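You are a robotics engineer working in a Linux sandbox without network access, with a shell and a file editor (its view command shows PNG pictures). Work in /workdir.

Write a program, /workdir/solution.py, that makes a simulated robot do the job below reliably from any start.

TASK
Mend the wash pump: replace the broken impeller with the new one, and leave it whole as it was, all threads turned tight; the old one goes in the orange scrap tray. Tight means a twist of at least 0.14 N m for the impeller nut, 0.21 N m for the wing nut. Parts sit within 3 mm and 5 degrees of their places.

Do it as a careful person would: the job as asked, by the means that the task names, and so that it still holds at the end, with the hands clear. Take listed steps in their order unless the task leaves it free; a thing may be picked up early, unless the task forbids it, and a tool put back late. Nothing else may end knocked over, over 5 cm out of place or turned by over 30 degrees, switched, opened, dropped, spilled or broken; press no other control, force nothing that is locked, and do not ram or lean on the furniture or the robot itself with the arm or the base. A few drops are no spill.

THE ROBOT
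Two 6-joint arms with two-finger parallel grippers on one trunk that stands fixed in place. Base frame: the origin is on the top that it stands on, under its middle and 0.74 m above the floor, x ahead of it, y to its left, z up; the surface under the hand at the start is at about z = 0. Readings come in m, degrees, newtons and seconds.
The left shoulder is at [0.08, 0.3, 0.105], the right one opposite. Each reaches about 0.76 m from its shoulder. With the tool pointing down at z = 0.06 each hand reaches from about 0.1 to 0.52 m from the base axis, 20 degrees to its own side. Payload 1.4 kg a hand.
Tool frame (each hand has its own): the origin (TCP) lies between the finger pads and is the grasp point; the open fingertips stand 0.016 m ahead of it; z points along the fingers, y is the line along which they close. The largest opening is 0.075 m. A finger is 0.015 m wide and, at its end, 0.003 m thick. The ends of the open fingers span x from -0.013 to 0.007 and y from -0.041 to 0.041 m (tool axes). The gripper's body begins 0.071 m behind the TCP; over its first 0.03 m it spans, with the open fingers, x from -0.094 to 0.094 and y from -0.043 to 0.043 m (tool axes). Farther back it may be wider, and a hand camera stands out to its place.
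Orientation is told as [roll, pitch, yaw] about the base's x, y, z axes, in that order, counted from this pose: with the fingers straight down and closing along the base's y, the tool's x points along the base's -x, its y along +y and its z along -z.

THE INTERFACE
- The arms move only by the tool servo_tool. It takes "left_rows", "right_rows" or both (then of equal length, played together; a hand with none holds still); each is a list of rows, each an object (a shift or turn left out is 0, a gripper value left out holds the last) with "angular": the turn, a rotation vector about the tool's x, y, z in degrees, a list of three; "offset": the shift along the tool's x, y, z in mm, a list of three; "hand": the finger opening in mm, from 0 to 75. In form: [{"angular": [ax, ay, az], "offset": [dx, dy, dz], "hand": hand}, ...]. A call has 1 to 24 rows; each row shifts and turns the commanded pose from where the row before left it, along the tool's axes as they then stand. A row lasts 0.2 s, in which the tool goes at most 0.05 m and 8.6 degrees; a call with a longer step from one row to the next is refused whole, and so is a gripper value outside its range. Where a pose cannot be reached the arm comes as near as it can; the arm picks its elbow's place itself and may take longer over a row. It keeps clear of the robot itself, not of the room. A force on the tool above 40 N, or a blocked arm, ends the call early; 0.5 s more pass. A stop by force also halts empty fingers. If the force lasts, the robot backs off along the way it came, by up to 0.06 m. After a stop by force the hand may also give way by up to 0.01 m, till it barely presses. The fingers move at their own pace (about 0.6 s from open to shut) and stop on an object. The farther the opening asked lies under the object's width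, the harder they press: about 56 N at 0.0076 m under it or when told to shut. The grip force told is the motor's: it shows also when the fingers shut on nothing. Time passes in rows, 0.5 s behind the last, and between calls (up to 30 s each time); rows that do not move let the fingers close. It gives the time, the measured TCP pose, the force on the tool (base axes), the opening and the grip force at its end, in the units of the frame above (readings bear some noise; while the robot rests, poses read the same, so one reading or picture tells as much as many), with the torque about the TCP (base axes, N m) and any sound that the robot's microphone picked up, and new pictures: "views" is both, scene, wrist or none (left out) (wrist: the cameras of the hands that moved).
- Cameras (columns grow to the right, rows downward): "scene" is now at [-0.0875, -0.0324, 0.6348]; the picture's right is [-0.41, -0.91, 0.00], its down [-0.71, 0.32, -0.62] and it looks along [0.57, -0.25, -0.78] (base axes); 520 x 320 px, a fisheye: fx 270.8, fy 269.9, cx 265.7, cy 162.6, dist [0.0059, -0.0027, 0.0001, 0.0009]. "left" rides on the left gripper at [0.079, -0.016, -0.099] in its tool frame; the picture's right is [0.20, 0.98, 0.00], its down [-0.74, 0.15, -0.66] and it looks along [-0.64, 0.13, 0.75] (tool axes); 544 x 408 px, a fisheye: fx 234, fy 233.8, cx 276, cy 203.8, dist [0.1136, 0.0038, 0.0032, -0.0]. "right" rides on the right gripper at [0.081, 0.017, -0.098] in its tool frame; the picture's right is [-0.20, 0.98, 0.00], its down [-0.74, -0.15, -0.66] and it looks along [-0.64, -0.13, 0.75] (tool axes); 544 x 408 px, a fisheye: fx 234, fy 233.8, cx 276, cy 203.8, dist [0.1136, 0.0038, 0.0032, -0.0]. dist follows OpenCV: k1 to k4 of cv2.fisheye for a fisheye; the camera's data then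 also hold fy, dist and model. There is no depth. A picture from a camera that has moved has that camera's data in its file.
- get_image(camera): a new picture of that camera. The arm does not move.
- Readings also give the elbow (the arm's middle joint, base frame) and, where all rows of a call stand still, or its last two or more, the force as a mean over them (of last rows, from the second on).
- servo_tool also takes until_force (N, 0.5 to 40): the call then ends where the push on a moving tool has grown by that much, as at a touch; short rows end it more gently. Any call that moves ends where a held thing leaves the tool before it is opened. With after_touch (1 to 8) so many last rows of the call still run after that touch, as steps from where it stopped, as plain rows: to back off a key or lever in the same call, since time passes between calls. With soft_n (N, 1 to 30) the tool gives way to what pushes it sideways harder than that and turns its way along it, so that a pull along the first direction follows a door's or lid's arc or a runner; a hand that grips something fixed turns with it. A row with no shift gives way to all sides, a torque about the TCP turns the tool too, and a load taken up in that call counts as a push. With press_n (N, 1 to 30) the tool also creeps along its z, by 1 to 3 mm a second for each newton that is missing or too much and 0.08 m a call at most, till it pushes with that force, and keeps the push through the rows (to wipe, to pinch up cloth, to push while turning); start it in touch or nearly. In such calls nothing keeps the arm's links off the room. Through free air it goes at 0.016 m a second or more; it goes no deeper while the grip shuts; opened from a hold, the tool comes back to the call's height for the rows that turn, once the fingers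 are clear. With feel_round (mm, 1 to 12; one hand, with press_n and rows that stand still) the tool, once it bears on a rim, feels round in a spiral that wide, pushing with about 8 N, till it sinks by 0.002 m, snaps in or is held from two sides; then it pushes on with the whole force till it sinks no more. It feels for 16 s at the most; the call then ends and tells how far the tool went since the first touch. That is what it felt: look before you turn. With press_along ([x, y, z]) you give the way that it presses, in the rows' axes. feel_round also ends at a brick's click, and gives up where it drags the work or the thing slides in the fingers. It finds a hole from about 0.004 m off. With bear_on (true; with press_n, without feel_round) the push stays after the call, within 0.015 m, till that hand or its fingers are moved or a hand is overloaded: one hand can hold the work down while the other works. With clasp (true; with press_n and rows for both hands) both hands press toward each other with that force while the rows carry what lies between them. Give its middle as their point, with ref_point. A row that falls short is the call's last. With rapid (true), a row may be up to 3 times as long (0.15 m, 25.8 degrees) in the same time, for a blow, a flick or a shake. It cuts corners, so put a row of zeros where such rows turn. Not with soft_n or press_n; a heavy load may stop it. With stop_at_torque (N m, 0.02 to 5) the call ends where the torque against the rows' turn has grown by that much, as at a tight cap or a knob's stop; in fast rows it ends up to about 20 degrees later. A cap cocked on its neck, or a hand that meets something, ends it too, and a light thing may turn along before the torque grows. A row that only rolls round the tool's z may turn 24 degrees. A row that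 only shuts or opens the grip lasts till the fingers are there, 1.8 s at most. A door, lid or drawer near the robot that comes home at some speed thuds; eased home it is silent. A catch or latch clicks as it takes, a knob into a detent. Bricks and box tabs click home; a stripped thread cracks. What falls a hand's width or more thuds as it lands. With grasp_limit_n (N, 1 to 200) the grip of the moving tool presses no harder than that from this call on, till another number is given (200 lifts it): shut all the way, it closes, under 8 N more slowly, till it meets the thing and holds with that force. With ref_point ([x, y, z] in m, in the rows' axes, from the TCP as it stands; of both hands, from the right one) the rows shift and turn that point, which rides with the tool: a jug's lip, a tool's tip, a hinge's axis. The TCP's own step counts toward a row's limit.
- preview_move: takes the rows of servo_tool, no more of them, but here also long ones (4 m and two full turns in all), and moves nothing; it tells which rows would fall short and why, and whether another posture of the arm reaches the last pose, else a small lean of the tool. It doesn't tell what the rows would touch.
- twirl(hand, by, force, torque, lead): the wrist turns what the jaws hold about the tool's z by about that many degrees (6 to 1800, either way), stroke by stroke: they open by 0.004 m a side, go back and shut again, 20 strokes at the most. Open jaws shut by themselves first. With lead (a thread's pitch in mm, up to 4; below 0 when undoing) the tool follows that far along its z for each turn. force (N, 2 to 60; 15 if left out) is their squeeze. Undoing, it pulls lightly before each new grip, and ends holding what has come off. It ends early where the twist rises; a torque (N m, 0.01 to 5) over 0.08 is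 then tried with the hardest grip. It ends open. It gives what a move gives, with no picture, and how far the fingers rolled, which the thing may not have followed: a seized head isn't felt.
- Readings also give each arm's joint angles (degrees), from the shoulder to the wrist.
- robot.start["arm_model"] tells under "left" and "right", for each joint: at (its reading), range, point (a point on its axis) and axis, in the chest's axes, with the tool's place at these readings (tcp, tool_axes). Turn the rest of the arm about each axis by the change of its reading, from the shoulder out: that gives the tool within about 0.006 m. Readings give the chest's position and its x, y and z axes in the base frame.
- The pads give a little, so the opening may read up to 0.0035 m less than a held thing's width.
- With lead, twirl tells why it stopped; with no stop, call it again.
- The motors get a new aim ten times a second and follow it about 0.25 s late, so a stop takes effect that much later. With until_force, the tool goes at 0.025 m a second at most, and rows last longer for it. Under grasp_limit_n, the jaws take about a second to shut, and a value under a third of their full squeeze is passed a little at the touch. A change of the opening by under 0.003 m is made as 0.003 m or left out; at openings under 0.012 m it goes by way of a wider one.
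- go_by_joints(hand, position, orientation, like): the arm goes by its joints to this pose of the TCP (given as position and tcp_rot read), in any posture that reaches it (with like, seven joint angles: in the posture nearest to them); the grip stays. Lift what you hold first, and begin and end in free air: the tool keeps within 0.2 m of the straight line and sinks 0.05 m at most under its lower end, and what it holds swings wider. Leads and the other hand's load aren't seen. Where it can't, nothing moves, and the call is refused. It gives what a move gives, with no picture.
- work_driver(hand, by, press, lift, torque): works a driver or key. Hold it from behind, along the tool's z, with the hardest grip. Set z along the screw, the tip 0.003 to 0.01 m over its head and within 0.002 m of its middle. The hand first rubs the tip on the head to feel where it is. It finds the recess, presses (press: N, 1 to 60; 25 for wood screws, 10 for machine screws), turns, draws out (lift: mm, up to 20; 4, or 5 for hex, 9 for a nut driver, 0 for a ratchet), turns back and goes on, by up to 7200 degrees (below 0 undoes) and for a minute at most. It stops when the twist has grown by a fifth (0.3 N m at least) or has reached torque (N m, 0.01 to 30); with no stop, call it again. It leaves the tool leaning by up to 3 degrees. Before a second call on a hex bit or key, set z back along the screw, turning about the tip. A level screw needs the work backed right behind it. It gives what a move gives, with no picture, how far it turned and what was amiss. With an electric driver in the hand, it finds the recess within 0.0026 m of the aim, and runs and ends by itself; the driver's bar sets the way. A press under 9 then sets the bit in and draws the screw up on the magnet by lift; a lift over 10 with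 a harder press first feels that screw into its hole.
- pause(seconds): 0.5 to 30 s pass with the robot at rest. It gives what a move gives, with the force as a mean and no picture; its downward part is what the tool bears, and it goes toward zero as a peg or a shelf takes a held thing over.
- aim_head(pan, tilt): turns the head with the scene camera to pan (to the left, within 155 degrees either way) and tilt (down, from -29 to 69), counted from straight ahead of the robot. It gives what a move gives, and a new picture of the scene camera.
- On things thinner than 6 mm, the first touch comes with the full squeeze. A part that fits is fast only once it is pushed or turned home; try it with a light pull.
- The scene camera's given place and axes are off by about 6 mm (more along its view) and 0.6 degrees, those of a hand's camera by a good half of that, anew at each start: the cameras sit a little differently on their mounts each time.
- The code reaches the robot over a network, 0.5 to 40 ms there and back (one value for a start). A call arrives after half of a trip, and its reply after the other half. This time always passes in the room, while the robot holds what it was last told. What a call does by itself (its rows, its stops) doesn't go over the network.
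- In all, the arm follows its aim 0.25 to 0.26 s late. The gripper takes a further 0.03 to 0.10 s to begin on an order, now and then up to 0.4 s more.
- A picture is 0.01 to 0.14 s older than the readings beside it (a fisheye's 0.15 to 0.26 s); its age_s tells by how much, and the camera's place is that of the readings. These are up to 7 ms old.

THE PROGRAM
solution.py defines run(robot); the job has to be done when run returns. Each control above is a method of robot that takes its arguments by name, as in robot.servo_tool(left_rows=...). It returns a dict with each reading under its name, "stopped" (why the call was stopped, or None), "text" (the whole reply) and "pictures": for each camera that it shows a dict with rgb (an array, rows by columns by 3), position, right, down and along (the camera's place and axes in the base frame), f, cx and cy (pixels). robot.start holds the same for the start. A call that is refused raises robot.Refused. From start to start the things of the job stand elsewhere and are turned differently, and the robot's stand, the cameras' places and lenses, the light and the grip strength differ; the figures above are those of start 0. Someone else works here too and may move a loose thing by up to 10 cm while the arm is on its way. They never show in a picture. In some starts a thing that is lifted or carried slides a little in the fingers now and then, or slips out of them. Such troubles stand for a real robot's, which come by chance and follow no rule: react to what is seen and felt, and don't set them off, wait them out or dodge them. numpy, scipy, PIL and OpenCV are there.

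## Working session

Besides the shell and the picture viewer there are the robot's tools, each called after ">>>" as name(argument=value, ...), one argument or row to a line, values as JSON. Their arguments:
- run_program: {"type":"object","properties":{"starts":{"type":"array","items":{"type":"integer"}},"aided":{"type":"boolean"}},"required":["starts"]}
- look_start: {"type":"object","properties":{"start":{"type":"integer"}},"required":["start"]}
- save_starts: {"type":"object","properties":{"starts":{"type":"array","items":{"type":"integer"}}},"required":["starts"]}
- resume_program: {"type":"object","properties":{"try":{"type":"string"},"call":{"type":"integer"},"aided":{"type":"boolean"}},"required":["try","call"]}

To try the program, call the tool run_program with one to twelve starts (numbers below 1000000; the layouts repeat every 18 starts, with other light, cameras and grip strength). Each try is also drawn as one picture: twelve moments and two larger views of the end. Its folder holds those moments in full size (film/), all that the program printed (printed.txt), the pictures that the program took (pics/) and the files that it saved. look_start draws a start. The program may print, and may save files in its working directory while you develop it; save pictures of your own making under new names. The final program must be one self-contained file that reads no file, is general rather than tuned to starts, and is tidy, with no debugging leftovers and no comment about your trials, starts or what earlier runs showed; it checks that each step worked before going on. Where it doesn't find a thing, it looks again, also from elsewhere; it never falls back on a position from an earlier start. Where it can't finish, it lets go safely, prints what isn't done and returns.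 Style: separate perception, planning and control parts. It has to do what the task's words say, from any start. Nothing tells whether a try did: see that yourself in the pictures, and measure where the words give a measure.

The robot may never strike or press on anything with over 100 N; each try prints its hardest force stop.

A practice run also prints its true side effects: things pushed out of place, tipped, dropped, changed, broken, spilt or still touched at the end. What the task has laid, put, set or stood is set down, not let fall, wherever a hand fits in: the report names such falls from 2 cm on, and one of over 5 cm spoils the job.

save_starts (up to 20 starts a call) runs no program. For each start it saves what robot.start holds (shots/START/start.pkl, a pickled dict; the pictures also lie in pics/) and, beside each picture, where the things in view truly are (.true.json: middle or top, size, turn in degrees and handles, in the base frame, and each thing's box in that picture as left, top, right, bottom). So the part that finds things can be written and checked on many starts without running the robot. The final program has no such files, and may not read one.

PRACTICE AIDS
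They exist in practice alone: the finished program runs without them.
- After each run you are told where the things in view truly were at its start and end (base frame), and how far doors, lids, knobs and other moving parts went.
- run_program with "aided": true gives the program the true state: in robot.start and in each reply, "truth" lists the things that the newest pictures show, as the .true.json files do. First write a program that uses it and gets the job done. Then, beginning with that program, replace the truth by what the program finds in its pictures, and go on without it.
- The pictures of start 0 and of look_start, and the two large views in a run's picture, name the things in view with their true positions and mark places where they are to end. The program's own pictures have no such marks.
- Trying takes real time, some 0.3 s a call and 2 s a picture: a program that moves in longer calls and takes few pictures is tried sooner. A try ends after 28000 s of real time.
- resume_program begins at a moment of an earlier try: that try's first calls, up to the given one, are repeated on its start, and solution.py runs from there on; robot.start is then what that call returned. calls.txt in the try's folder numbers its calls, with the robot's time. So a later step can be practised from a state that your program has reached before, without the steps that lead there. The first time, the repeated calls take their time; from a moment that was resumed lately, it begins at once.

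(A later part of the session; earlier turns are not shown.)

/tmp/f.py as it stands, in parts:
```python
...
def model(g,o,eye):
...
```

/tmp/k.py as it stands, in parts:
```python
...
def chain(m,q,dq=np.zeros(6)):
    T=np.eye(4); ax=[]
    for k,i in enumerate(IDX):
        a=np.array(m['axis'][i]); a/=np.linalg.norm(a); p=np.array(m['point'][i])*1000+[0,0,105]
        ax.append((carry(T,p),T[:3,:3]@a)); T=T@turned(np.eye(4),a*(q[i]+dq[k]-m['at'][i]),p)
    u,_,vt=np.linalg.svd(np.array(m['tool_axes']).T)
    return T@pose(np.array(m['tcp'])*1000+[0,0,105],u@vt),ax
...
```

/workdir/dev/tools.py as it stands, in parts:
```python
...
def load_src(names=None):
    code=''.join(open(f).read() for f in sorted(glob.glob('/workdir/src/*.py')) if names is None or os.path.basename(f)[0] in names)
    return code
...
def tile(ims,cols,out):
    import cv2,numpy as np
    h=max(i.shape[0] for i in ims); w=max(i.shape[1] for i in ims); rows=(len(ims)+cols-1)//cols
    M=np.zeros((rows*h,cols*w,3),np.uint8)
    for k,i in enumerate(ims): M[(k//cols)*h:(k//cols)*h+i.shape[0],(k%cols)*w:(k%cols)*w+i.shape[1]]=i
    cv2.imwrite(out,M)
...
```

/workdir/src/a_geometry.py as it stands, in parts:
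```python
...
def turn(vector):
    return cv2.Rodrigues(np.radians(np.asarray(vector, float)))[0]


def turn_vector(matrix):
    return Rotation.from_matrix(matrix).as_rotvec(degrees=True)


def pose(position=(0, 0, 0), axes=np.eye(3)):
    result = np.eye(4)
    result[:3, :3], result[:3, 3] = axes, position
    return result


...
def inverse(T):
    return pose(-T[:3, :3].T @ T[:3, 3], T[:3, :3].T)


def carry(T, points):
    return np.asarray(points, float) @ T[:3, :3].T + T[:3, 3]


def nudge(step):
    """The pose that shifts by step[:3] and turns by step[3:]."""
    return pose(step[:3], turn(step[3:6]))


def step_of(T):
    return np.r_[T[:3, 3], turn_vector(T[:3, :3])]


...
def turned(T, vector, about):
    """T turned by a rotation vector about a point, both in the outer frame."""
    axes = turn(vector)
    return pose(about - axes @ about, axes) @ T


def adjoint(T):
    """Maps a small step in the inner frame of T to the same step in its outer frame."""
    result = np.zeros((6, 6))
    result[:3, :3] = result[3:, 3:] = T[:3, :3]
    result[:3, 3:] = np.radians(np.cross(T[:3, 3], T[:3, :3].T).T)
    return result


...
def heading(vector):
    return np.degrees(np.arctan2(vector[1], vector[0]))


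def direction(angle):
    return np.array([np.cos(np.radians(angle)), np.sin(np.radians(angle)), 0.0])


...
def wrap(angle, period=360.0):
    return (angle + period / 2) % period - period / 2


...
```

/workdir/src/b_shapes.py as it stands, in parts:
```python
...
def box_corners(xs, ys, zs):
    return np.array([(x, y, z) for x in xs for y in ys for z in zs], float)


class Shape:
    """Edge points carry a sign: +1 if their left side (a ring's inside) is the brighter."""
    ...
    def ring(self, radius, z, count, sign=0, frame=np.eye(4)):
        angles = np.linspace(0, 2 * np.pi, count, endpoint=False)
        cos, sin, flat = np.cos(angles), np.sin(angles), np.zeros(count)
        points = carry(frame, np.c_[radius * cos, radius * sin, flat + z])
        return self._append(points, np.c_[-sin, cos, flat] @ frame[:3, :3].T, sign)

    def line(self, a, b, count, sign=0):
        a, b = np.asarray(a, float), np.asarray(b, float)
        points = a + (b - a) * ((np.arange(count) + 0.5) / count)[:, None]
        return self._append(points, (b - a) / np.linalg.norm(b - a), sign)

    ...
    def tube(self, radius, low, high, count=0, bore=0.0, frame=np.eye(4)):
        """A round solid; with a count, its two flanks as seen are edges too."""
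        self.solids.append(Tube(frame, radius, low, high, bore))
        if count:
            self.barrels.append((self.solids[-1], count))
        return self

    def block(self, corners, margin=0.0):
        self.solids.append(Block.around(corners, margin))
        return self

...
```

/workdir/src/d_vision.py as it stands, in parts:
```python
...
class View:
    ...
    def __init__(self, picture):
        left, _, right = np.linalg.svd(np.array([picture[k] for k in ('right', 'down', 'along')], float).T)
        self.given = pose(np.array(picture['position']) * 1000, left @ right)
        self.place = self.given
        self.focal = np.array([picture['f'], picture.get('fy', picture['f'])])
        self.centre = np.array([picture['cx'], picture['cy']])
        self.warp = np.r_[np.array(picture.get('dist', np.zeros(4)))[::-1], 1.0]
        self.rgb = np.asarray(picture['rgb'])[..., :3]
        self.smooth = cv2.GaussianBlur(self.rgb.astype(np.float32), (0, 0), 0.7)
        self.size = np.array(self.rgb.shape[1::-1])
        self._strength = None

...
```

View /workdir/v/a.png

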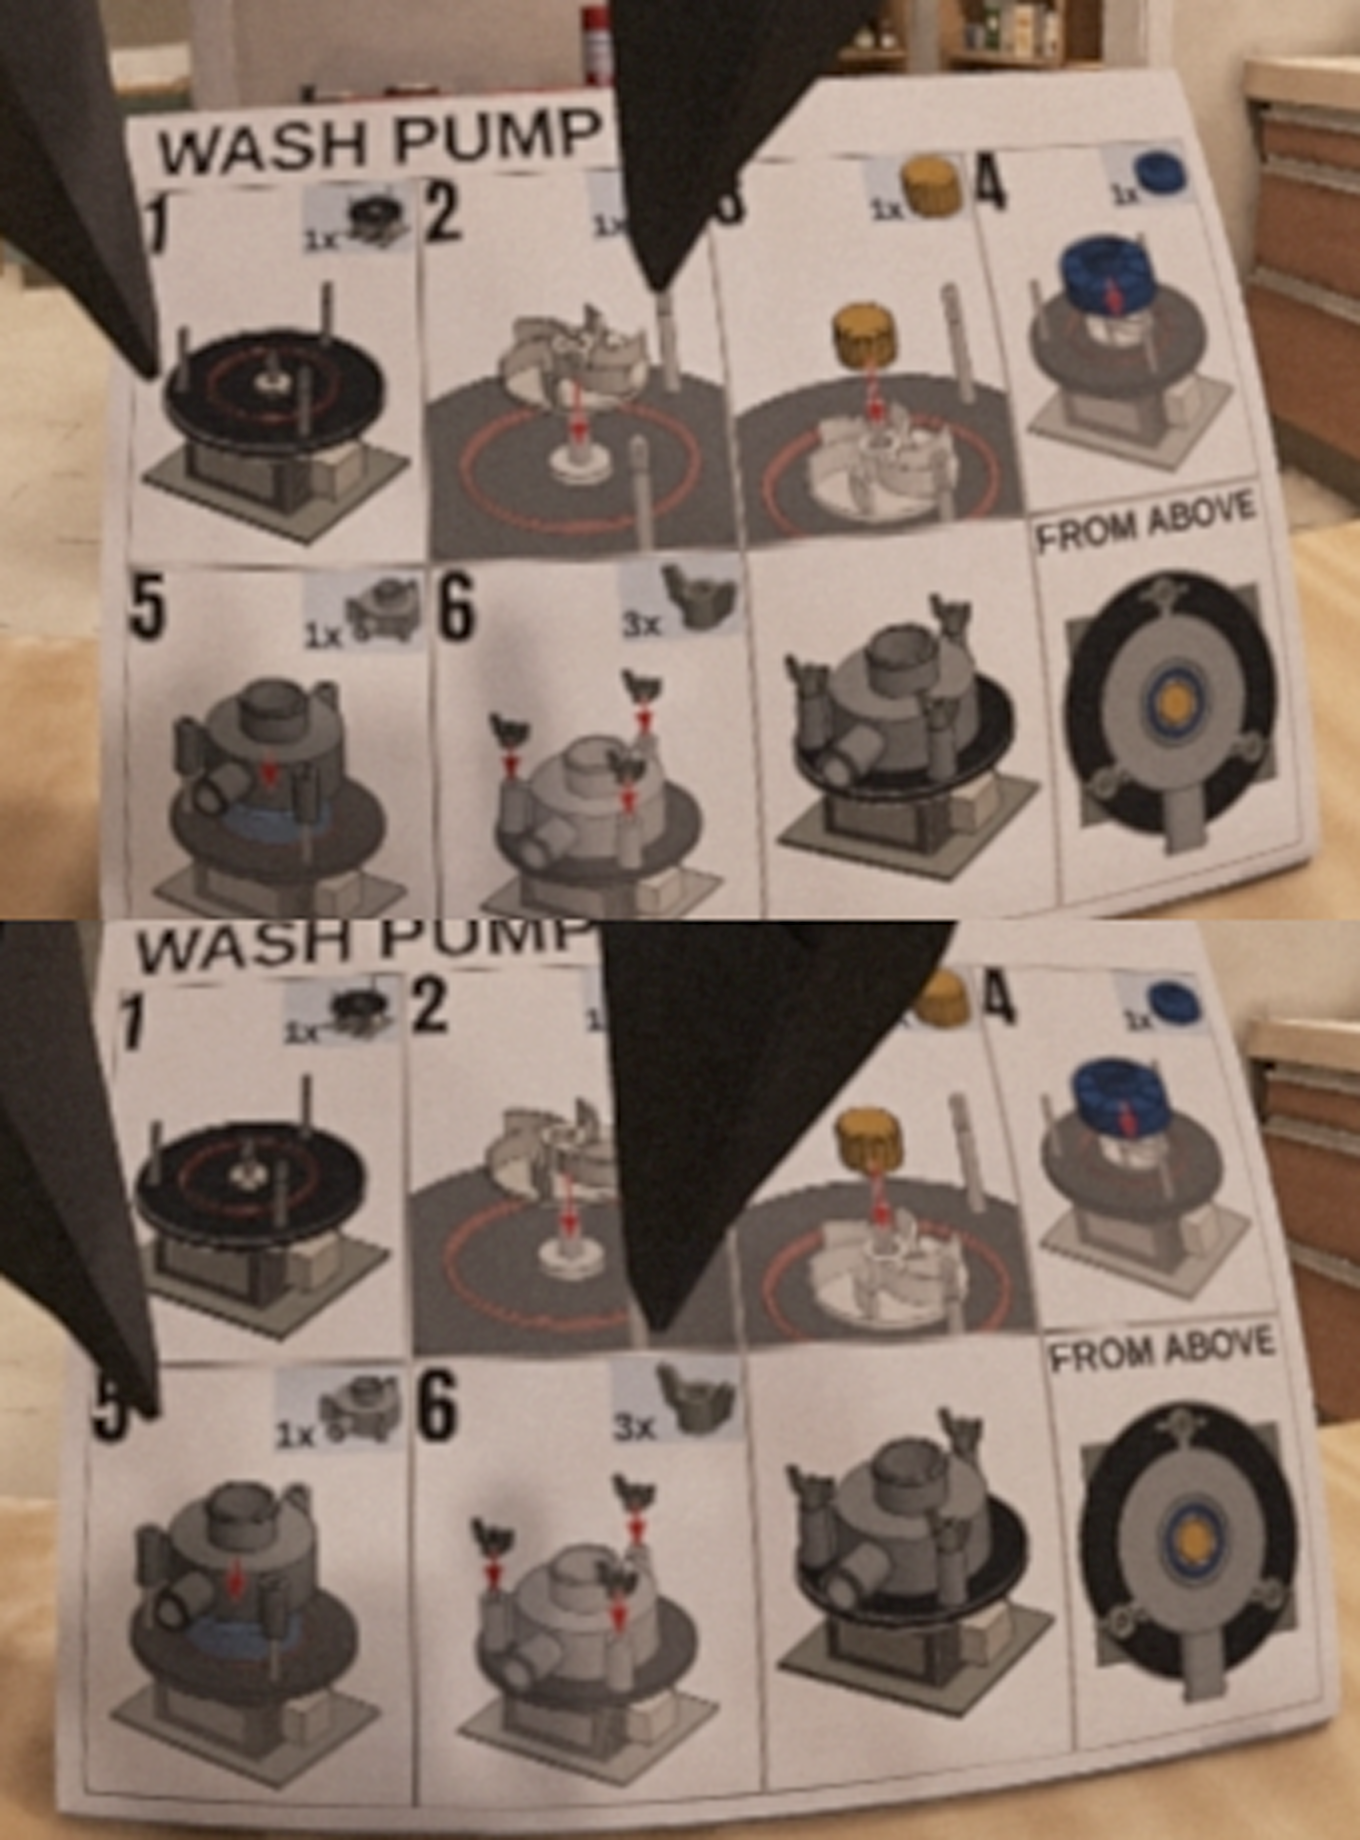

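```bash
cd /workdir; cat > src/c_parts.py <<'EOF'
# ======================================================================================
# Perception: the shapes of the parts, each in a frame under the middle of its foot
# ======================================================================================

BOARD = 8.0           # the parts board's top, above the robot's base
PLATE = 66.0          # the motor plate's top, above the motor's foot
EAR = 36.0            # the top of the housing's ears, above its foot
STUD_TOP = 113.0
STUDS = [60.0 * direction(angle) for angle in (0, 125, -125)]


def motor_shape():
    shape = Shape().ring(72, PLATE, 90).ring(72, PLATE - 6.3, 60).tube(72, PLATE - 6.3, PLATE)
    shape.block(box_corners((-60, 60), (-60, 60), (0, 3))).block(box_corners((-40, 40), (-55, 55), (0, 60)))
    for stud in STUDS:
        shape.tube(3, PLATE, STUD_TOP, frame=pose(stud))
    return shape


def housing_shape():
    shape = Shape().ring(47.1, 36.4, 72).tube(47.1, 0, 36.4, 5)
    shape.ring(18.8, 60, 48, -1).tube(22, 36.4, 60, bore=18.8)
    spout = pose((0, 0, 18.4), turn((0, -90, 0)))
    shape.tube(13, 47, 74, 8, frame=spout).tube(14, 74, 82, frame=spout).ring(12.3, 82, 20, frame=spout)
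    for stud in STUDS:
        shape.tube(8.65, 0, EAR, 5, frame=pose(stud))
    return shape


def wing_nut_shape():
    shape = Shape().ring(7.5, 13.2, 20).ring(3.3, 13.2, 10, -1).tube(7.5, 0, 13.2)
    for side in (-1, 1):
        shape.block([(side * x, y, z) for x, z in ((7, 4), (7, 13), (12, 20), (16, 20), (16, 14)) for y in (-2, 2)])
    return shape


def finger_edges(opening, eye):
    """The edges of the two fingers that a hand camera at `eye` sees against the background."""
    shape = Shape()
    for side in (-1, 1):
        def at(z, width, x=None):
            return (5.39 + 0.0071 * (16 - z) if x is None else x), side * (opening / 2 + width), z

        if side * eye[1] > 0:
            outer = at(14, 3.02), at(-12.95, 7.32), at(-50, 22.03)
        else:
            outer = at(14, 2.69), at(-12.18, 7.62), at(-44, 21.21)
        shape.line(*outer[:2], 10).line(*outer[1:], 16).line(at(16, 0.8, 4.47), at(16, 1.2, 4.47), 2)
        if side * eye[1] < opening / 2 - 3:
            shape.line(at(4, 0.92, -20.5), at(-31, 0.92, -40.8), 20)
        elif side * eye[1] > opening / 2 + 3:
            shape.line(at(9, 0.92), at(-35, 0.92), 20)
    return shape


def gripper_pieces(opening):
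    """The corners of convex pieces that together hold the gripper, in the tool's frame."""
    knuckle = [(6, 0, -12), (6, 7.6, -12), (-31, 0, -12), (-31, 7.6, -12)]
    tip = [(x, width, 16) for x in (5.5, -13) for width in (0, 3)]
    root = [(7, 0, -66), (7, 25, -66), (7, 24, -50), (-75, 0, -60), (-75, 24, -60)]
    pieces = [np.array([(x, side * (opening / 2 + width), z) for x, width, z in knuckle + end], float)
              for side in (-1, 1) for end in (tip, root)]
    return pieces + [box_corners((-94, 8), (-52, 52), (-58, -150)), box_corners((8, 98), (-38, 38), (-82, -135))]


def gripper_screen(opening, margin=1.5):
    shape = Shape()
    for piece in gripper_pieces(opening)[:-1]:
        shape.block(piece, margin)
    return shape


EOF
cat > src/e_belief.py <<'EOF'
# ======================================================================================
# Perception: one Kalman filter over the arms' errors and the places of all things
# ======================================================================================

class Belief:
    """The joint covariance of the small errors of all frames."""

    def __init__(self):
        self.covariance = np.zeros((0, 0))
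        self.members = []

    def enrol(self, member, size):
        start = len(self.covariance)
        self.covariance = np.pad(self.covariance, (0, size))
        self.members.append(member)
        return slice(start, start + size)

    def reset(self, slot, sigmas):
        self.covariance[slot, :] = self.covariance[:, slot] = 0
        self.loosen(slot, sigmas)

    def loosen(self, slot, sigmas):
        self.covariance[slot, slot] += np.diag(np.square(np.asarray(sigmas, float)))

    def relation(self, frame, observer):
        """A frame's pose in the observer's frame, and how that changes with the errors."""
        T, rates = frame.locate()
        origin, origin_rates = observer.locate()
        return inverse(origin) @ T, adjoint(inverse(T)) @ (rates - origin_rates)

    def expect(self, frame, observer, noise):
        T, rates = self.relation(frame, observer)
        return T, rates @ self.covariance @ rates.T + np.diag(np.square(noise))

    def absorb(self, frame, observer, noise, fit):
        """Takes in a fit that was made with `expect` as its prior."""
        T, rates = self.relation(frame, observer)
        link = self.covariance @ rates.T
        prior = rates @ link + np.diag(np.square(noise))
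        gain = link @ np.linalg.inv(prior)
        target = fit.T
        change = np.zeros(len(link))
        for _ in range(2):
            step = gain @ (step_of(inverse(T) @ target) + rates @ change) - change
            change += step
            for member in self.members:
                member.correct(step[member.slot])
            T = self.relation(frame, observer)[0]
        shrink = np.linalg.solve(np.eye(6) + fit.information @ prior, fit.information)
        self.covariance -= link @ shrink @ link.T
        self.covariance = (self.covariance + self.covariance.T) / 2


class Frame:
    """A pose within a parent frame, or within the base frame if there is no parent."""

    def __init__(self, belief, parent=None, T=np.eye(4), sigmas=np.zeros(6)):
        self.belief, self.slot = belief, belief.enrol(self, 6)
        self.put(parent, T, sigmas)

    def put(self, parent, T, sigmas):
        self.parent, self.T = parent, T
        self.belief.reset(self.slot, sigmas)

    def loosen(self, sigmas):
        self.belief.loosen(self.slot, sigmas)

    def hand_over(self, parent, sigmas):
        """From now on the frame rides with another parent; it stays where it is."""
        T, rates = self.belief.relation(self, parent or Origin(self.belief))
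        change = np.eye(rates.shape[1])
        change[self.slot] = rates
        self.belief.covariance = change @ self.belief.covariance @ change.T
        self.parent, self.T = parent, T
        self.loosen(sigmas)

    def correct(self, step):
        self.T = self.T @ nudge(step)

    def locate(self):
        origin, rates = (self.parent or Origin(self.belief)).locate()
        T = origin @ self.T
        rates[:, self.slot] += adjoint(T)
        return T, rates

    @property
    def place(self):
        return self.parent.place @ self.T if self.parent else self.T

    @property
    def position(self):
        return self.place[:3, 3]


class Origin:
    def __init__(self, belief):
        self.size = len(belief.covariance)

    def locate(self):
        return np.eye(4), np.zeros((6, self.size))


class Chain:
    """An arm's kinematics, from the model that the robot gives."""

    def __init__(self, model, chest):
        self.joints = [i for i, axis in enumerate(model['axis']) if np.linalg.norm(axis) > 0.5]
        self.rest, self.limits, axes, points = (
            np.array(model[key], float)[self.joints] for key in ('at', 'range', 'axis', 'point'))
        self.axes = axes / np.linalg.norm(axes, axis=1)[:, None] @ chest[:3, :3].T
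        self.points = carry(chest, points * 1000)
        self.tool = chest @ pose(np.array(model['tcp']) * 1000, squared(np.array(model['tool_axes']).T))

    def forward(self, angles):
        """The tool's pose, and its step in the base frame for one degree of each joint."""
        axes, origin, rates = np.eye(3), np.zeros(3), np.empty((6, 6))
        for number, (axis, point, angle) in enumerate(zip(self.axes, self.points, angles - self.rest)):
            rates[:3, number], rates[3:, number] = origin + axes @ point, axes @ axis
            axes = axes @ turn(axis * angle)
            origin = rates[:3, number] - axes @ point
        rates[:3] = np.radians(np.cross(rates[:3].T, rates[3:].T).T)
        return pose(origin, axes) @ self.tool, rates

    def seed(self, T):
        """Joint angles that face the pose, with the elbow up."""
        wrist = carry(T @ inverse(self.tool), self.points[-1])
        bearing = heading(wrist - self.points[0]) - heading(self.points[-1] - self.points[0])
        roll = wrap(heading((T @ inverse(self.tool))[:3, 0]) - bearing)
        return self.rest + np.array([bearing * self.axes[0, 2], 0, 0, 0, 0, roll * self.axes[-1, 2]])

    def solve(self, T, angles=None):
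        angles = self.seed(T) if angles is None else np.array(angles)
        for _ in range(25):
            now, rates = self.forward(angles)
            miss = step_of(inverse(now) @ T)
            if np.abs(miss).max() < 0.005:
                return angles
            step = np.linalg.solve(adjoint(inverse(now)) @ rates + 1e-7 * np.eye(6), miss)
            angles = angles + step * min(1, 25 / np.abs(step).max())
        return None

    def slack(self, angles):
        """How far the joints are from their nearest limit."""
        if angles is None:
            return -90.0
        return min((angles - self.limits[:, 0]).min(), (self.limits[:, 1] - angles).min())


class ToolFrame:
    """Where the tool truly is: each joint is off its reading by a fixed offset and by some play."""

    OFFSET = np.array([1.0, 1.2, 1.5, 2.5, 2.5, 2.5])
    PLAY = np.array([0.10, 0.10, 0.12, 0.20, 0.20, 0.20])
    PLAY_SPAN = 12.0

    def __init__(self, belief, chain):
        self.belief, self.chain, self.slot = belief, chain, belief.enrol(self, 12)
        belief.reset(self.slot, np.r_[self.OFFSET, self.PLAY])
        self.errors = np.zeros(12)
        self.angles = chain.rest

    @property
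    def bias(self):
        return self.errors[:6] + self.errors[6:]

    def read(self, T):
        """Takes the tool's pose as read; the play fades as the joints move."""
        angles = self.chain.solve(T, self.angles)
        if angles is None or self.chain.slack(angles) < -3:
            angles = self.chain.solve(T)
        moved = np.abs(angles - self.angles)
        kept = np.exp(-np.hypot(moved, 0.3 * moved.max()) / self.PLAY_SPAN)
        play = slice(self.slot.start + 6, self.slot.stop)
        self.belief.covariance[play, :] *= kept[:, None]
        self.belief.covariance[:, play] *= kept
        self.belief.loosen(play, self.PLAY * np.sqrt(1 - kept ** 2))
        self.errors[6:] *= kept
        self.angles = angles

    def correct(self, step):
        self.errors += step

    def locate(self):
        T, joint_rates = self.chain.forward(self.angles + self.bias)
        rates = np.zeros((6, len(self.belief.covariance)))
        rates[:, self.slot] = np.tile(joint_rates, 2)
        return T, rates

    @property
    def place(self):
        return self.chain.forward(self.angles + self.bias)[0]

    def angles_for(self, T, near=None):
        """The joint readings at which the tool is truly at T, or None."""
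        angles = self.chain.solve(T, None if near is None else near + self.bias)
        return None if angles is None else angles - self.bias

    def slack(self, T):
        return self.chain.slack(self.angles_for(T))


EOF
python3 - <<'EOF'
import re
p='/workdir/src/a_geometry.py'; s=open(p).read()
s=s.replace('''def pose(position''','''def squared(matrix):
    """The rotation nearest to a matrix of rounded axes."""
    left, _, right = np.linalg.svd(matrix)
    return left @ right


def pose(position''')
s=s.replace('''def adjoint(T):''','''def between(A, B, share):
    """The pose so far along the straight way from A to B."""
    swing = turn_vector(A[:3, :3].T @ B[:3, :3])
    return pose(A[:3, 3] + share * (B[:3, 3] - A[:3, 3]), A[:3, :3] @ turn(share * swing))


def gap(A, B):
    """The distance and the angle between two poses."""
    step = step_of(inverse(A) @ B)
    return np.linalg.norm(step[:3]), np.linalg.norm(step[3:])


def adjoint(T):''')
open(p,'w').write(s)
p='/workdir/src/d_vision.py'; s=open(p).read()
s=s.replace('''        left, _, right = np.linalg.svd(np.array([picture[k] for k in ('right', 'down', 'along')], float).T)
        self.given = pose(np.array(picture['position']) * 1000, left @ right)
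''','''        axes = squared(np.array([picture[key] for key in ('right', 'down', 'along')], float).T)
        self.given = pose(np.array(picture['position']) * 1000, axes)
''')
open(p,'w').write(s)
EOF
python3 /tmp/k.py; python3 -c "
import pickle
L=pickle.load(open('/workdir/runs/003_start0/log.pkl','rb'))
print(L[1]['pic'].keys(), {k:v for k,v in L[1]['pic'].items() if k!='rgb'})
"; grep -v '^\[' runs/003_start0/printed.txt | head -60; cat runs/003_start0/calls.txt | head -8
```

```text
0 right 14 fk-vs-read [ 0.03 -0.02 -0.09  0.02  0.01  0.  ] [0.21 0.19 0.15 0.04 0.04 0.04]
  dq [-0.15  0.49  0.34  1.05  1.67 -3.22] mount [-2.33 -0.54 -6.19  0.1   0.03 -0.02] P [-1.92 -3.91  0.04] c [0. 0. 0.] rms [0.72 0.58 0.65 0.15 0.13 0.14]
  dq [-0.12  0.92 -1.57  1.57  1.67 -3.23] mount [-2.46 -0.56 -1.36  0.11 -0.01 -0.02] P [-1.32 -3.36  0.07] c [-0.08  0.15  1.08] rms [0.53 0.52 0.61 0.14 0.21 0.13]
0 left 14 fk-vs-read [0.12 0.01 0.09 0.   0.01 0.  ] [0.26 0.17 0.26 0.04 0.07 0.04]
  dq [ 1.43 -0.05  0.53 -2.17 -0.28 -0.6 ] mount [ 4.18  1.19 -3.71  0.31 -0.19 -0.03] P [ 0.46 -4.03 -1.49] c [0. 0. 0.] rms [0.66 0.49 0.8  0.14 0.1  0.14]
  dq [ 1.33 -0.91  1.42 -2.12 -0.3  -0.7 ] mount [ 3.9   1.09 -1.28  0.33 -0.22 -0.03] P [ 0.45 -2.42 -1.5 ] c [ 0.05 -0.17  0.51] rms [0.67 0.55 0.78 0.12 0.12 0.14]
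1 right 14 fk-vs-read [ 0.03  0.04 -0.1  -0.    0.01 -0.02] [0.24 0.19 0.16 0.05 0.03 0.04]
  dq [ 1.41 -0.35  1.52 -2.95 -0.48 -0.02] mount [-2.22 -1.88 -7.57  0.07 -0.1   0.04] P [1.03 4.79 1.89] c [0. 0. 0.] rms [0.35 0.88 0.72 0.19 0.09 0.19]
  dq [ 1.15 -1.94  2.18 -2.96 -0.55 -0.2 ] mount [-2.55 -1.77 -5.87  0.05 -0.1   0.  ] P [0.95 1.79 1.85] c [ 0.15 -0.05  0.44] rms [0.44 0.93 0.53 0.17 0.08 0.19]
1 left 14 fk-vs-read [ 0.17  0.07  0.09 -0.01  0.05 -0.03] [0.19 0.15 0.19 0.05 0.04 0.04]
  dq [ 0.96 -0.07  0.36 -3.89 -1.15 -2.5 ] mount [ 0.85  2.42 -3.95 -0.2  -0.04  0.03] P [11.94 -0.36 -1.91] c [0. 0. 0.] rms [0.5  0.59 0.46 0.13 0.11 0.13]
  dq [ 1.17 -0.9   1.57 -4.03 -1.15 -2.5 ] mount [ 0.65  2.43 -3.61 -0.2  -0.06  0.03] P [ 9.74 -0.36 -2.13] c [ 0.07 -0.17  0.25] rms [0.58 0.58 0.42 0.12 0.11 0.13]
5 right 14 fk-vs-read [-0.03 -0.02 -0.07 -0.   -0.01 -0.02] [0.14 0.18 0.23 0.04 0.05 0.04]
  dq [ 0.    0.3   1.69 -0.42  0.96 -1.34] mount [ 5.02 -2.74 -6.57  0.   -0.18  0.01] P [-0.3  -1.37  0.04] c [0. 0. 0.] rms [0.37 0.86 0.69 0.16 0.08 0.2 ]
  dq [ 0.    0.3   0.29 -0.04  0.96 -1.3 ] mount [ 4.88 -2.75 -4.08 -0.   -0.19  0.01] P [-0.32 -1.44  0.01] c [-0.01  0.19  0.28] rms [0.35 0.86 0.69 0.16 0.09 0.2 ]
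5 left 12 fk-vs-read [-0.08 -0.03 -0.09  0.01 -0.01  0.01] [0.16 0.17 0.21 0.06 0.05 0.04]
  dq [-0.34 -0.26  0.3  -1.84 -1.25  3.73] mount [ 1.48  0.75 -4.2  -0.54 -0.12 -0.06] P [ 7.9  -0.43 -0.78] c [0. 0. 0.] rms [0.38 0.23 0.59 0.15 0.09 0.14]
  dq [ 0.12 -1.49  2.42 -2.46 -1.26  3.75] mount [ 1.12  0.71 -6.81 -0.58 -0.12 -0.06] P [ 3.89 -0.41 -1.22] c [ 0.13 -0.2   0.09] rms [0.54 0.19 0.48 0.16 0.08 0.14]
dict_keys(['position', 'right', 'down', 'along', 'f', 'cx', 'cy', 'fy', 'dist', 'model', 'age_s', 'rgb']) {'position': array([ 0.1711, -0.1637,  0.2592]), 'right': array([-0.5542,  0.8297,  0.068 ]), 'down': array([0.4655, 0.2412, 0.8515]), 'along': array([ 0.6901,  0.5035, -0.5199]), 'f': 234.0, 'cx': 276.0, 'cy': 203.8, 'fy': 233.8, 'dist': array([ 0.1136,  0.0038,  0.0032, -0.    ]), 'model': 'fisheye', 'age_s': 0.207}
t: 68.4
left_position: [0.397, 0.2972, 0.1324]
left_tcp_rot: [-0.4, 0.1, 0.3]
left_wrist_force: [-0.5, -0.3, 0.1]
left_mean force: [-0.15, -0.27, -0.02]
left_wrist_torque: [0.01, 0.0, -0.01]
left_opening: 0.075
left_grasp_force: 0.2
left_joint angles: [0.2, 24.8, 0.0, 72.6, 82.7, 89.6, 0.5]
left_elbow: [0.191, 0.2991, 0.3448]
right_position: [0.2765, -0.3176, 0.0758]
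right_tcp_rot: [0.0, -0.2, -8.4]
right_wrist_force: [-0.9, 0.4, -0.3]
right_mean force: [-0.04, 0.13, -0.02]
right_wrist_torque: [0.01, 0.0, -0.01]
right_opening: 0.075
right_grasp_force: 0.0
right_joint angles: [-5.3, -1.3, 0.0, 117.1, 64.0, 90.1, 3.1]
right_elbow: [0.0738, -0.301, 0.369]
right joints allow a turn about the tool's z of: [120.0, -130.0]
chest position: [0.0001, 0.0001, 0.105]
chest axes: [[1.0, 0.0, 0.0], [0.0, 1.0, 0.0], [0.0, 0.0, 1.0]]
head pan, tilt: [-24.1, 51.3]
t: 86.6
left_position: [0.2572, -0.1302, 0.1793]
left_tcp_rot: [-2.4, -20.9, -56.0]
left_wrist_force: [-0.2, 0.1, 0.4]
left_wrist_torque: [-0.01, 0.0, 0.03]
left_opening: 0.075
left_grasp_force: 0.1
left_joint angles: [64.9, 48.3, 0.0, 22.1, 88.6, 90.8, 8.3]
left_elbow: [0.152, 0.103, 0.2811]
left hand out of reach, approached as far as the arm can: row 3 (row 3: joint 4 at its end (1 is at the shoulder); short by 0.022 m and 7.0 degrees)
right_position: [0.3455, -0.3269, 0.1555]
right_tcp_rot: [0.4, -15.1, -8.3]
right_wrist_force: [-0.6, 0.5, -0.7]
right_wrist_torque: [0.02, -0.03, 0.0]
right_opening: 0.075
right_grasp_force: 0.1
right_joint angles: [-5.6, -0.8, 0.0, 97.8, 68.0, 90.3, 2.6]
right_elbow: [0.0759, -0.302, 0.369]
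left joints allow a turn about the tool's z of: [130.0, -110.0]
chest position: [0.0001, 0.0001, 0.105]
chest axes: [[1.0, 0.0, 0.0], [0.0, 1.0, 0.0], [0.0, 0.0, 1.0]]
head pan, tilt: [-24.1, 51.3]
1 1.6 s servo_tool
2 4.1 s servo_tool
3 4.1 s get_image
4 6.5 s servo_tool
5 6.5 s get_image
6 8.9 s servo_tool
7 8.9 s get_image
8 10.3 s servo_tool
```

```bash
cd /workdir; cat > /tmp/k2.py <<'EOF'
import sys; sys.path.insert(0,'dev')
from tools import *
exec(load_src('abcde')); np.set_printoptions(precision=2,suppress=True,linewidth=190)
D=pickle.load(open('/tmp/cal.pkl','rb'))
def torque(ch,q):
    T,J=ch.forward(q); ax=J[3:].T; pts=[]; Tk=np.eye(4)
    for a,p,an in zip(ch.axes,ch.points,q-ch.rest):
        pts.append(carry(Tk,p)); Tk=Tk@turned(np.eye(4),a*an,p)
    masses=[((pts[1]+pts[2])/2,1.2,2),((pts[2]+pts[3])/2,1.0,3),(pts[4],.45,4),(carry(T,(-35,0,-100)),.8,6)]
    return np.array([sum(np.cross((c-p)/1000,[0,0,-9.81*w])@a for c,w,n in masses if n>k) for k,(p,a) in enumerate(zip(pts,ax))])
for run in (0,1,5):
  st=pickle.load(open(f'shots/{run}/start.pkl','rb'))
  for side in ('right','left'):
    ch=Chain(st['arm_model'][side],pose((0.1,0.1,105))); ds=[d for d in D if d['run']==run and d['side']==side]
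    mount0=[inverse(d['tool'])@d['given'] for d in ds]; M0=mount0[0]@nudge(np.mean([step_of(inverse(mount0[0])@M) for M in mount0],0))
    prev=ch.rest
    for d in ds:
        d['a']=ch.solve(d['given']@inverse(M0)); d['tq']=torque(ch,d['a']); d['dir']=d['a']-prev; prev=d['a']
    ds=[d for d in ds if d['sup']>.62]
    def res(x,joint=False):
        out=[]
        for d in ds:
            tool,J=ch.forward(d['a']+x[:6]+np.r_[0,x[15:18],0,0]*d['tq'])
            tool2=d['P']@nudge([x[12],x[13],0,0,0,x[14]])@inverse(d['T'])@inverse(nudge(x[6:12])@M0)
            r=step_of(inverse(tool)@tool2)
            out.append(np.linalg.solve(adjoint(inverse(tool))@J,r) if joint else r)
        return np.array(out)
    sig=np.r_[[3]*6,4,4,4,.4,.4,.4,9,9,3,.3,.3,.5]
    r=least_squares(lambda x:np.r_[(res(x,True)/.1).ravel(),x/sig],np.zeros(18))
    print(run,side,'  dq',r.x[:6],'mount',r.x[6:12],'P',r.x[12:15],'c',r.x[15:],'rms',res(r.x).std(0),res(r.x,True).std(0))
    for d,e in zip(ds,res(r.x,True)): print('   ',e,d['dir'].round(0),d['tq'])
EOF
python3 /tmp/k2.py
```

```text
0 right   dq [-0.   -1.08  3.59 -0.15  1.64 -3.4 ] mount [ -2.98  -0.75 -11.7    0.15   0.01  -0.05] P [-5.25 -6.26  0.4 ] c [ 0.18 -0.25  0.11] rms [0.67 0.58 0.69 0.13 0.14 0.13] [0.17 0.12 0.19 0.1  0.14 0.11]
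    [ 0.07 -0.01 -0.15  0.18  0.04  0.03] [ 45. -28.  19.  -9.  -0.  -0.] [ 0.    4.33  4.73  0.54  0.   -0.  ]
    [-0.18  0.12 -0.04 -0.01 -0.11 -0.03] [  6.  -0.   4.  -1.   2. -39.] [ 0.    4.31  4.73  0.48 -0.06  0.01]
    [ 0.01  0.06  0.13 -0.24 -0.02  0.21] [  3.  -4.   4.   2.   0. -42.] [ 0.    3.85  4.72  0.46 -0.08  0.01]
    [-0.19  0.23  0.03  0.02 -0.1  -0.05] [  2. -10.   8.   2.   0.   2.] [ 0.    2.5   4.69  0.45 -0.08  0.01]
    [-0.04  0.14  0.13  0.08  0.11  0.03] [ 6.  8. -8. -2.  3. 36.] [ 0.    3.55  4.7   0.46 -0.09  0.02]
    [-0.08  0.14 -0.35  0.07 -0.22 -0.1 ] [-26.   5.  -5.  -4.  -7.  15.] [ 0.    4.3   4.77  0.54 -0.01  0.01]
    [ 0.02  0.02 -0.23  0.15 -0.03 -0.06] [ 8.  5. -4. -5.  2. 27.] [0.   5.   4.87 0.63 0.   0.  ]
    [-0.07 -0.04 -0.01  0.01  0.06  0.01] [-0. -8.  6. 13.  0. -0.] [0.   3.68 4.58 0.36 0.   0.  ]
    [ 0.07 -0.12 -0.07 -0.02  0.07  0.01] [-7.  4. -1. -7. -2. 38.] [ 0.    4.3   4.73  0.47  0.06 -0.01]
    [ 0.04 -0.03 -0.18  0.01  0.08  0.  ] [-3. -4.  4.  2. -0. 42.] [ 0.    3.84  4.72  0.45  0.09 -0.01]
    [-0.36 -0.04 -0.06 -0.1  -0.26 -0.24] [-7. -7.  6.  4. -1. -7.] [ 0.    2.8   4.63  0.39  0.09 -0.01]
    [ 0.13 -0.19  0.29 -0.06  0.22  0.14] [ 23.   8. -11.  -7.   4. -37.] [ 0.    4.03  4.79  0.59  0.02 -0.01]
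    [ 0.28 -0.14  0.24 -0.09 -0.04 -0.08] [ -6.  -5.  -3.  -7.  -1. -36.] [ 0.    3.44  4.9   0.9  -0.    0.  ]
    [ 0.32 -0.14  0.28  0.01  0.21  0.11] [-0. -7.  1. 15. -1. -1.] [0.   2.25 4.52 0.71 0.   0.  ]
0 left   dq [ 0.99 -0.54  3.13 -1.92 -0.31 -0.63] mount [ 3.55  1.61 -0.64  0.27 -0.25 -0.  ] P [ 3.28 -1.11 -1.12] c [ 0.01 -0.58  0.42] rms [0.73 0.55 0.77 0.12 0.13 0.14] [0.13 0.09 0.19 0.12 0.13 0.13]
    [ 0.06 -0.22  0.38 -0.19  0.1   0.08] [ 63.  16. -40.   5.   1.  -0.] [ 0.    9.14  4.31  0.55 -0.    0.  ]
    [ 0.03  0.03  0.09 -0.02 -0.02 -0.12] [-4. -1.  6. -1. -1. 40.] [ 0.    9.13  4.4   0.48  0.05 -0.01]
    [-0.06 -0.03  0.05 -0.15 -0.16 -0.15] [-2. -7. 13. -3. -0. 43.] [ 0.    8.55  4.54  0.45  0.08 -0.01]
    [-0.03  0.02 -0.27  0.13 -0.06 -0.11] [ -1. -14.  21.  -7.  -0.  -0.] [ 0.    7.05  4.68  0.45  0.08 -0.01]
    [-0.11 -0.01 -0.29  0.14 -0.15 -0.12] [ -4.   9. -16.   3.  -1. -34.] [ 0.    8.08  4.59  0.49  0.07 -0.02]
    [ 0.12  0.08  0.07 -0.    0.08  0.07] [ 16.  11. -18.   4.   3. -25.] [ 0.    9.07  4.44  0.55  0.02 -0.01]
    [-0.02 -0.07 -0.25 -0.04  0.01  0.01] [ -3.  10. -17.   5.  -0. -16.] [ 0.    9.75  4.22  0.61  0.   -0.  ]
    [-0.15 -0.02  0.16 -0.2   0.08  0.03] [  1. -18.  31.  -1.  -1.   1.] [ 0.    8.13  4.39  0.33  0.02 -0.  ]
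    [-0.11  0.12 -0.17  0.18 -0.08  0.03] [  4.   6.  -9.  -2.   1. -41.] [ 0.    8.84  4.43  0.45 -0.04  0.01]
    [-0.18  0.08  0.09 -0.03  0.04  0.15] [  2.  -5.  10.  -2.  -0. -42.] [ 0.    8.37  4.52  0.42 -0.07  0.01]
    [0.21 0.1  0.02 0.05 0.09 0.26] [ 5. -9. 13. -2.  0.  4.] [ 0.    7.35  4.55  0.37 -0.07  0.01]
    [-0.15  0.06 -0.16  0.18 -0.29 -0.18] [-15.   8. -15.  -3.  -1.  45.] [ 0.    8.29  4.58  0.56 -0.02  0.01]
    [ 0.23 -0.02  0.17  0.04  0.12 -0.09] [ 4. -4. -2. -8.  3. 33.] [ 0.    7.93  4.69  0.87 -0.01 -0.  ]
    [ 0.13 -0.14  0.1  -0.07  0.25  0.12] [ 1. -9.  9.  9. -1.  1.] [ 0.    6.62  4.49  0.67 -0.01 -0.  ]
1 right   dq [ 0.67 -0.69  1.08 -2.86 -0.52 -0.33] mount [-2.69 -1.83 -6.04  0.06 -0.1   0.01] P [5.6  2.84 1.48] c [0.07 0.01 0.41] rms [0.51 0.89 0.51 0.15 0.08 0.19] [0.19 0.15 0.22 0.16 0.15 0.12]
    [ 0.07  0.09 -0.24  0.26 -0.04 -0.03] [ 56. -11.   0.  -8.   1.  -0.] [ 0.    6.51  4.69  0.54 -0.    0.  ]
    [-0.23  0.13 -0.1   0.09 -0.19  0.01] [  5.  -0.   5.  -1.   1. -40.] [ 0.    6.47  4.71  0.48 -0.05  0.01]
    [-0.11 -0.05  0.29 -0.34 -0.07  0.19] [  3.  -4.   6.   1.   0. -43.] [ 0.    6.03  4.72  0.46 -0.08  0.01]
    [-0.33  0.2  -0.22  0.22 -0.25 -0.14] [  2. -11.  12.  -1.   0.   1.] [ 0.    4.62  4.72  0.45 -0.08  0.01]
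    [-0.06 -0.11  0.31 -0.03 -0.04  0.07] [  5.   8. -10.  -0.   2.  35.] [ 0.    5.64  4.71  0.47 -0.08  0.02]
    [-0.05  0.22 -0.36  0.16 -0.02 -0.05] [-20.   6.  -8.  -1.  -5.  21.] [ 0.    6.48  4.75  0.54 -0.02  0.01]
    [-0.04  0.01 -0.02 -0.01  0.07  0.05] [ 6.  5. -7. -3.  1. 26.] [ 0.    7.22  4.81  0.63  0.   -0.  ]
    [-0.09  0.06 -0.01  0.04  0.17  0.06] [-0. -9. 10. 10.  0. -0.] [ 0.    5.89  4.57  0.36 -0.    0.  ]
    [ 0.07 -0.36  0.44 -0.24 -0.03 -0.28] [-5.  3. -2. -6. -1. 40.] [ 0.    6.46  4.71  0.48  0.05 -0.01]
    [ 0.05 -0.09  0.04 -0.16 -0.03 -0.1 ] [-3. -4.  6.  1. -0. 43.] [ 0.    6.    4.72  0.45  0.08 -0.01]
    [-0.13  0.05 -0.22 -0.01 -0.17 -0.11] [-5. -8.  9.  1. -0. -4.] [ 0.    4.89  4.67  0.4   0.09 -0.01]
    [0.07 0.05 0.03 0.07 0.21 0.13] [ 17.   9. -15.  -4.   3. -43.] [ 0.    6.18  4.77  0.59  0.02 -0.01]
    [ 0.41 -0.08  0.   -0.02  0.12  0.09] [ -5.  -5.  -2.  -8.  -1. -35.] [ 0.    5.64  4.91  0.89 -0.    0.  ]
    [ 0.36 -0.14  0.06 -0.02  0.29  0.11] [-0. -8.  4. 12. -0. -1.] [0.   4.37 4.62 0.7  0.   0.  ]
1 left   dq [ 1.47  0.09 -0.4  -3.46 -0.99 -2.16] mount [ 0.48  3.07 -0.94 -0.23 -0.06  0.01] P [11.48 -3.39 -2.06] c [ 0.01 -0.04  0.52] rms [0.43 0.61 0.49 0.14 0.09 0.13] [0.13 0.12 0.18 0.14 0.12 0.08]
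    [ 0.11 -0.11  0.17 -0.14  0.02 -0.02] [ 56. -11.   0.  -8.   0.  -0.] [ 0.    6.52  4.69  0.54  0.   -0.  ]
    [ 0.13  0.17 -0.3   0.2   0.12 -0.01] [-5. -0.  4. -1. -1. 39.] [ 0.    6.52  4.7   0.47  0.05 -0.01]
    [ 0.05  0.02 -0.08 -0.04 -0.09 -0.08] [-2. -4.  6.  1. -0. 43.] [ 0.    6.02  4.71  0.45  0.08 -0.01]
    [ 0.03 -0.08  0.01 -0.11 -0.13  0.03] [ -1. -11.  12.  -1.  -0.  -1.] [ 0.    4.63  4.72  0.45  0.08 -0.01]
    [ 0.   -0.14 -0.04 -0.04 -0.04 -0.09] [ -5.   8. -10.  -0.  -2. -35.] [ 0.    5.63  4.72  0.47  0.08 -0.02]
    [ 0.16 -0.06  0.28 -0.12  0.22  0.06] [ 20.   6.  -8.  -1.   5. -21.] [ 0.    6.45  4.75  0.54  0.01 -0.01]
    [-0.   -0.05  0.04  0.    0.22  0.04] [ -6.   6.  -7.  -3.  -1. -26.] [ 0.    7.22  4.81  0.62 -0.   -0.  ]
    [-0.31 -0.14  0.18 -0.14 -0.15 -0.11] [ 0. -9. 10. 10.  0. -1.] [ 0.    5.89  4.57  0.36 -0.    0.  ]
    [-0.22  0.28 -0.33  0.36 -0.11 -0.02] [  5.   4.  -3.  -5.   1. -39.] [ 0.    6.49  4.7   0.48 -0.05  0.01]
    [-0.13 -0.04  0.23 -0.19 -0.04  0.16] [  3.  -4.   6.   0.   0. -43.] [ 0.    6.02  4.72  0.45 -0.08  0.01]
    [ 0.02  0.01  0.11  0.06 -0.12  0.07] [ 5. -8.  9.  1.  1.  5.] [ 0.    4.92  4.67  0.4  -0.09  0.01]
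    [-0.02  0.01 -0.15  0.1  -0.06 -0.06] [-17.   9. -15.  -4.  -3.  43.] [ 0.    6.21  4.77  0.59 -0.03  0.01]
    [ 0.09 -0.01  0.02 -0.01  0.13 -0.1 ] [ 4. -6. -1. -8.  1. 34.] [ 0.    5.64  4.92  0.89  0.   -0.  ]
    [ 0.1   0.15 -0.16  0.06  0.03  0.11] [ 0. -8.  4. 13.  1.  0.] [ 0.    4.36  4.62  0.7  -0.    0.  ]
5 right   dq [ 0.07 -0.89  2.89 -0.77  0.96 -1.41] mount [ 4.48 -3.12 -6.5   0.05 -0.25 -0.  ] P [-1.85 -3.92  0.19] c [ 0.06 -0.03  0.21] rms [0.47 0.87 0.68 0.14 0.06 0.19] [0.17 0.09 0.16 0.09 0.12 0.12]
    [ 0.13 -0.12  0.1   0.03  0.09  0.01] [ 60.   1. -16.  -3.   0.  -0.] [ 0.    7.79  4.6   0.55 -0.    0.  ]
    [-0.2   0.1   0.04  0.03 -0.14 -0.03] [  5.  -1.   5.  -1.   1. -41.] [ 0.    7.74  4.64  0.48 -0.05  0.01]
    [-0.12  0.09  0.1  -0.13 -0.09  0.17] [  2.  -5.   8.  -0.   0. -43.] [ 0.    7.23  4.67  0.45 -0.08  0.01]
    [-0.1   0.14 -0.11  0.07 -0.02  0.15] [  1. -12.  15.  -3.   0.   1.] [ 0.    5.81  4.71  0.44 -0.08  0.01]
    [-0.03  0.08  0.1   0.02  0.    0.1 ] [  5.   8. -12.   1.   2.  34.] [ 0.    6.8   4.69  0.49 -0.08  0.02]
    [-0.15  0.09 -0.29  0.11 -0.06 -0.12] [-17.   8. -11.  -0.  -4.  23.] [ 0.    7.73  4.69  0.55 -0.02  0.01]
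    [-0.01  0.04 -0.16  0.18 -0.06 -0.12] [  5.   7. -10.  -1.   1.  25.] [ 0.    8.53  4.69  0.63  0.   -0.  ]
    [-0.11 -0.07  0.16 -0.08  0.06  0.13] [  0. -11.  14.   9.   0.   1.] [ 0.    7.12  4.5   0.35  0.   -0.  ]
    [ 0.12 -0.02 -0.1   0.06  0.02 -0.1 ] [-4.  4. -3. -6. -1. 40.] [ 0.    7.7   4.65  0.48  0.05 -0.01]
    [ 0.   -0.13  0.06 -0.17 -0.07 -0.16] [-2. -4.  7. -0. -0. 43.] [ 0.    7.23  4.68  0.46  0.08 -0.01]
    [-0.23  0.04 -0.32  0.03 -0.16 -0.1 ] [-4. -9. 11. -0. -0. -4.] [ 0.    6.12  4.65  0.4   0.08 -0.01]
    [ 0.02 -0.02  0.17 -0.03  0.16  0.02] [ 15.  11. -19.  -2.   3. -45.] [ 0.    7.49  4.7   0.6   0.02 -0.01]
    [ 0.29 -0.11  0.14 -0.08 -0.07 -0.14] [ -4.  -6.   0.  -9.  -1. -34.] [ 0.    6.91  4.84  0.89 -0.    0.  ]
    [ 0.39 -0.12  0.11 -0.03  0.33  0.19] [ 0. -8.  6. 11. -0. -0.] [ 0.    5.65  4.59  0.7  -0.    0.  ]
5 left   dq [ 0.19  0.3  -1.23 -0.77 -1.21  3.72] mount [ 1.4   1.    1.31 -0.54 -0.15 -0.07] P [ 8.29 -4.48 -1.33] c [-0.   -0.05  0.29] rms [0.41 0.35 0.48 0.13 0.09 0.14] [0.1  0.1  0.15 0.13 0.11 0.09]
    [ 0.01  0.01 -0.01  0.02  0.05  0.01] [ 51. -20.  12.  -9.   0.   0.] [ 0.    5.32  4.72  0.54 -0.   -0.  ]
    [-0.04 -0.23  0.18 -0.25 -0.16 -0.2 ] [-3. -4.  5.  2. -0. 42.] [ 0.    4.85  4.73  0.45  0.08 -0.01]
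    [-0.03  0.01 -0.2   0.08 -0.12 -0.1 ] [ -2. -11.  10.   1.  -0.  -1.] [ 0.    3.48  4.72  0.46  0.08 -0.01]
    [ 0.13  0.01 -0.21  0.06 -0.   -0.07] [ -6.   8.  -9.  -1.  -2. -35.] [ 0.    4.5   4.72  0.47  0.08 -0.02]
    [ 0.07 -0.06  0.27 -0.1   0.15  0.06] [ 23.   6.  -7.  -2.   6. -18.] [ 0.    5.32  4.77  0.54  0.01 -0.01]
    [ 0.15  0.16 -0.18  0.25  0.17  0.12] [ -7.   5.  -5.  -4.  -2. -26.] [ 0.    6.08  4.86  0.63 -0.   -0.  ]
    [-0.18 -0.09  0.17 -0.08 -0.05  0.07] [  6.   3.  -2.  -6.   1. -39.] [ 0.    5.34  4.73  0.48 -0.06  0.01]
    [-0.15  0.14 -0.11  0.09 -0.06  0.16] [  3.  -4.   6.   1.   0. -42.] [ 0.    4.85  4.73  0.46 -0.08  0.02]
    [-0.11  0.09 -0.03  0.06 -0.14 -0.02] [ 6. -8.  7.  3.  1.  6.] [ 0.    3.81  4.67  0.4  -0.09  0.01]
    [ 0.06 -0.01  0.02 -0.02 -0.02  0.  ] [-20.   9. -12.  -6.  -4.  40.] [ 0.    5.06  4.8   0.59 -0.02  0.01]
    [ 0.06 -0.06  0.07  0.07  0.09 -0.05] [ 5. -6. -3. -7.  1. 35.] [ 0.    4.45  4.91  0.9   0.   -0.  ]
    [ 0.03  0.03  0.04 -0.18  0.1   0.03] [-0. -7.  3. 14.  0.  0.] [0.   3.19 4.59 0.71 0.   0.  ]
```

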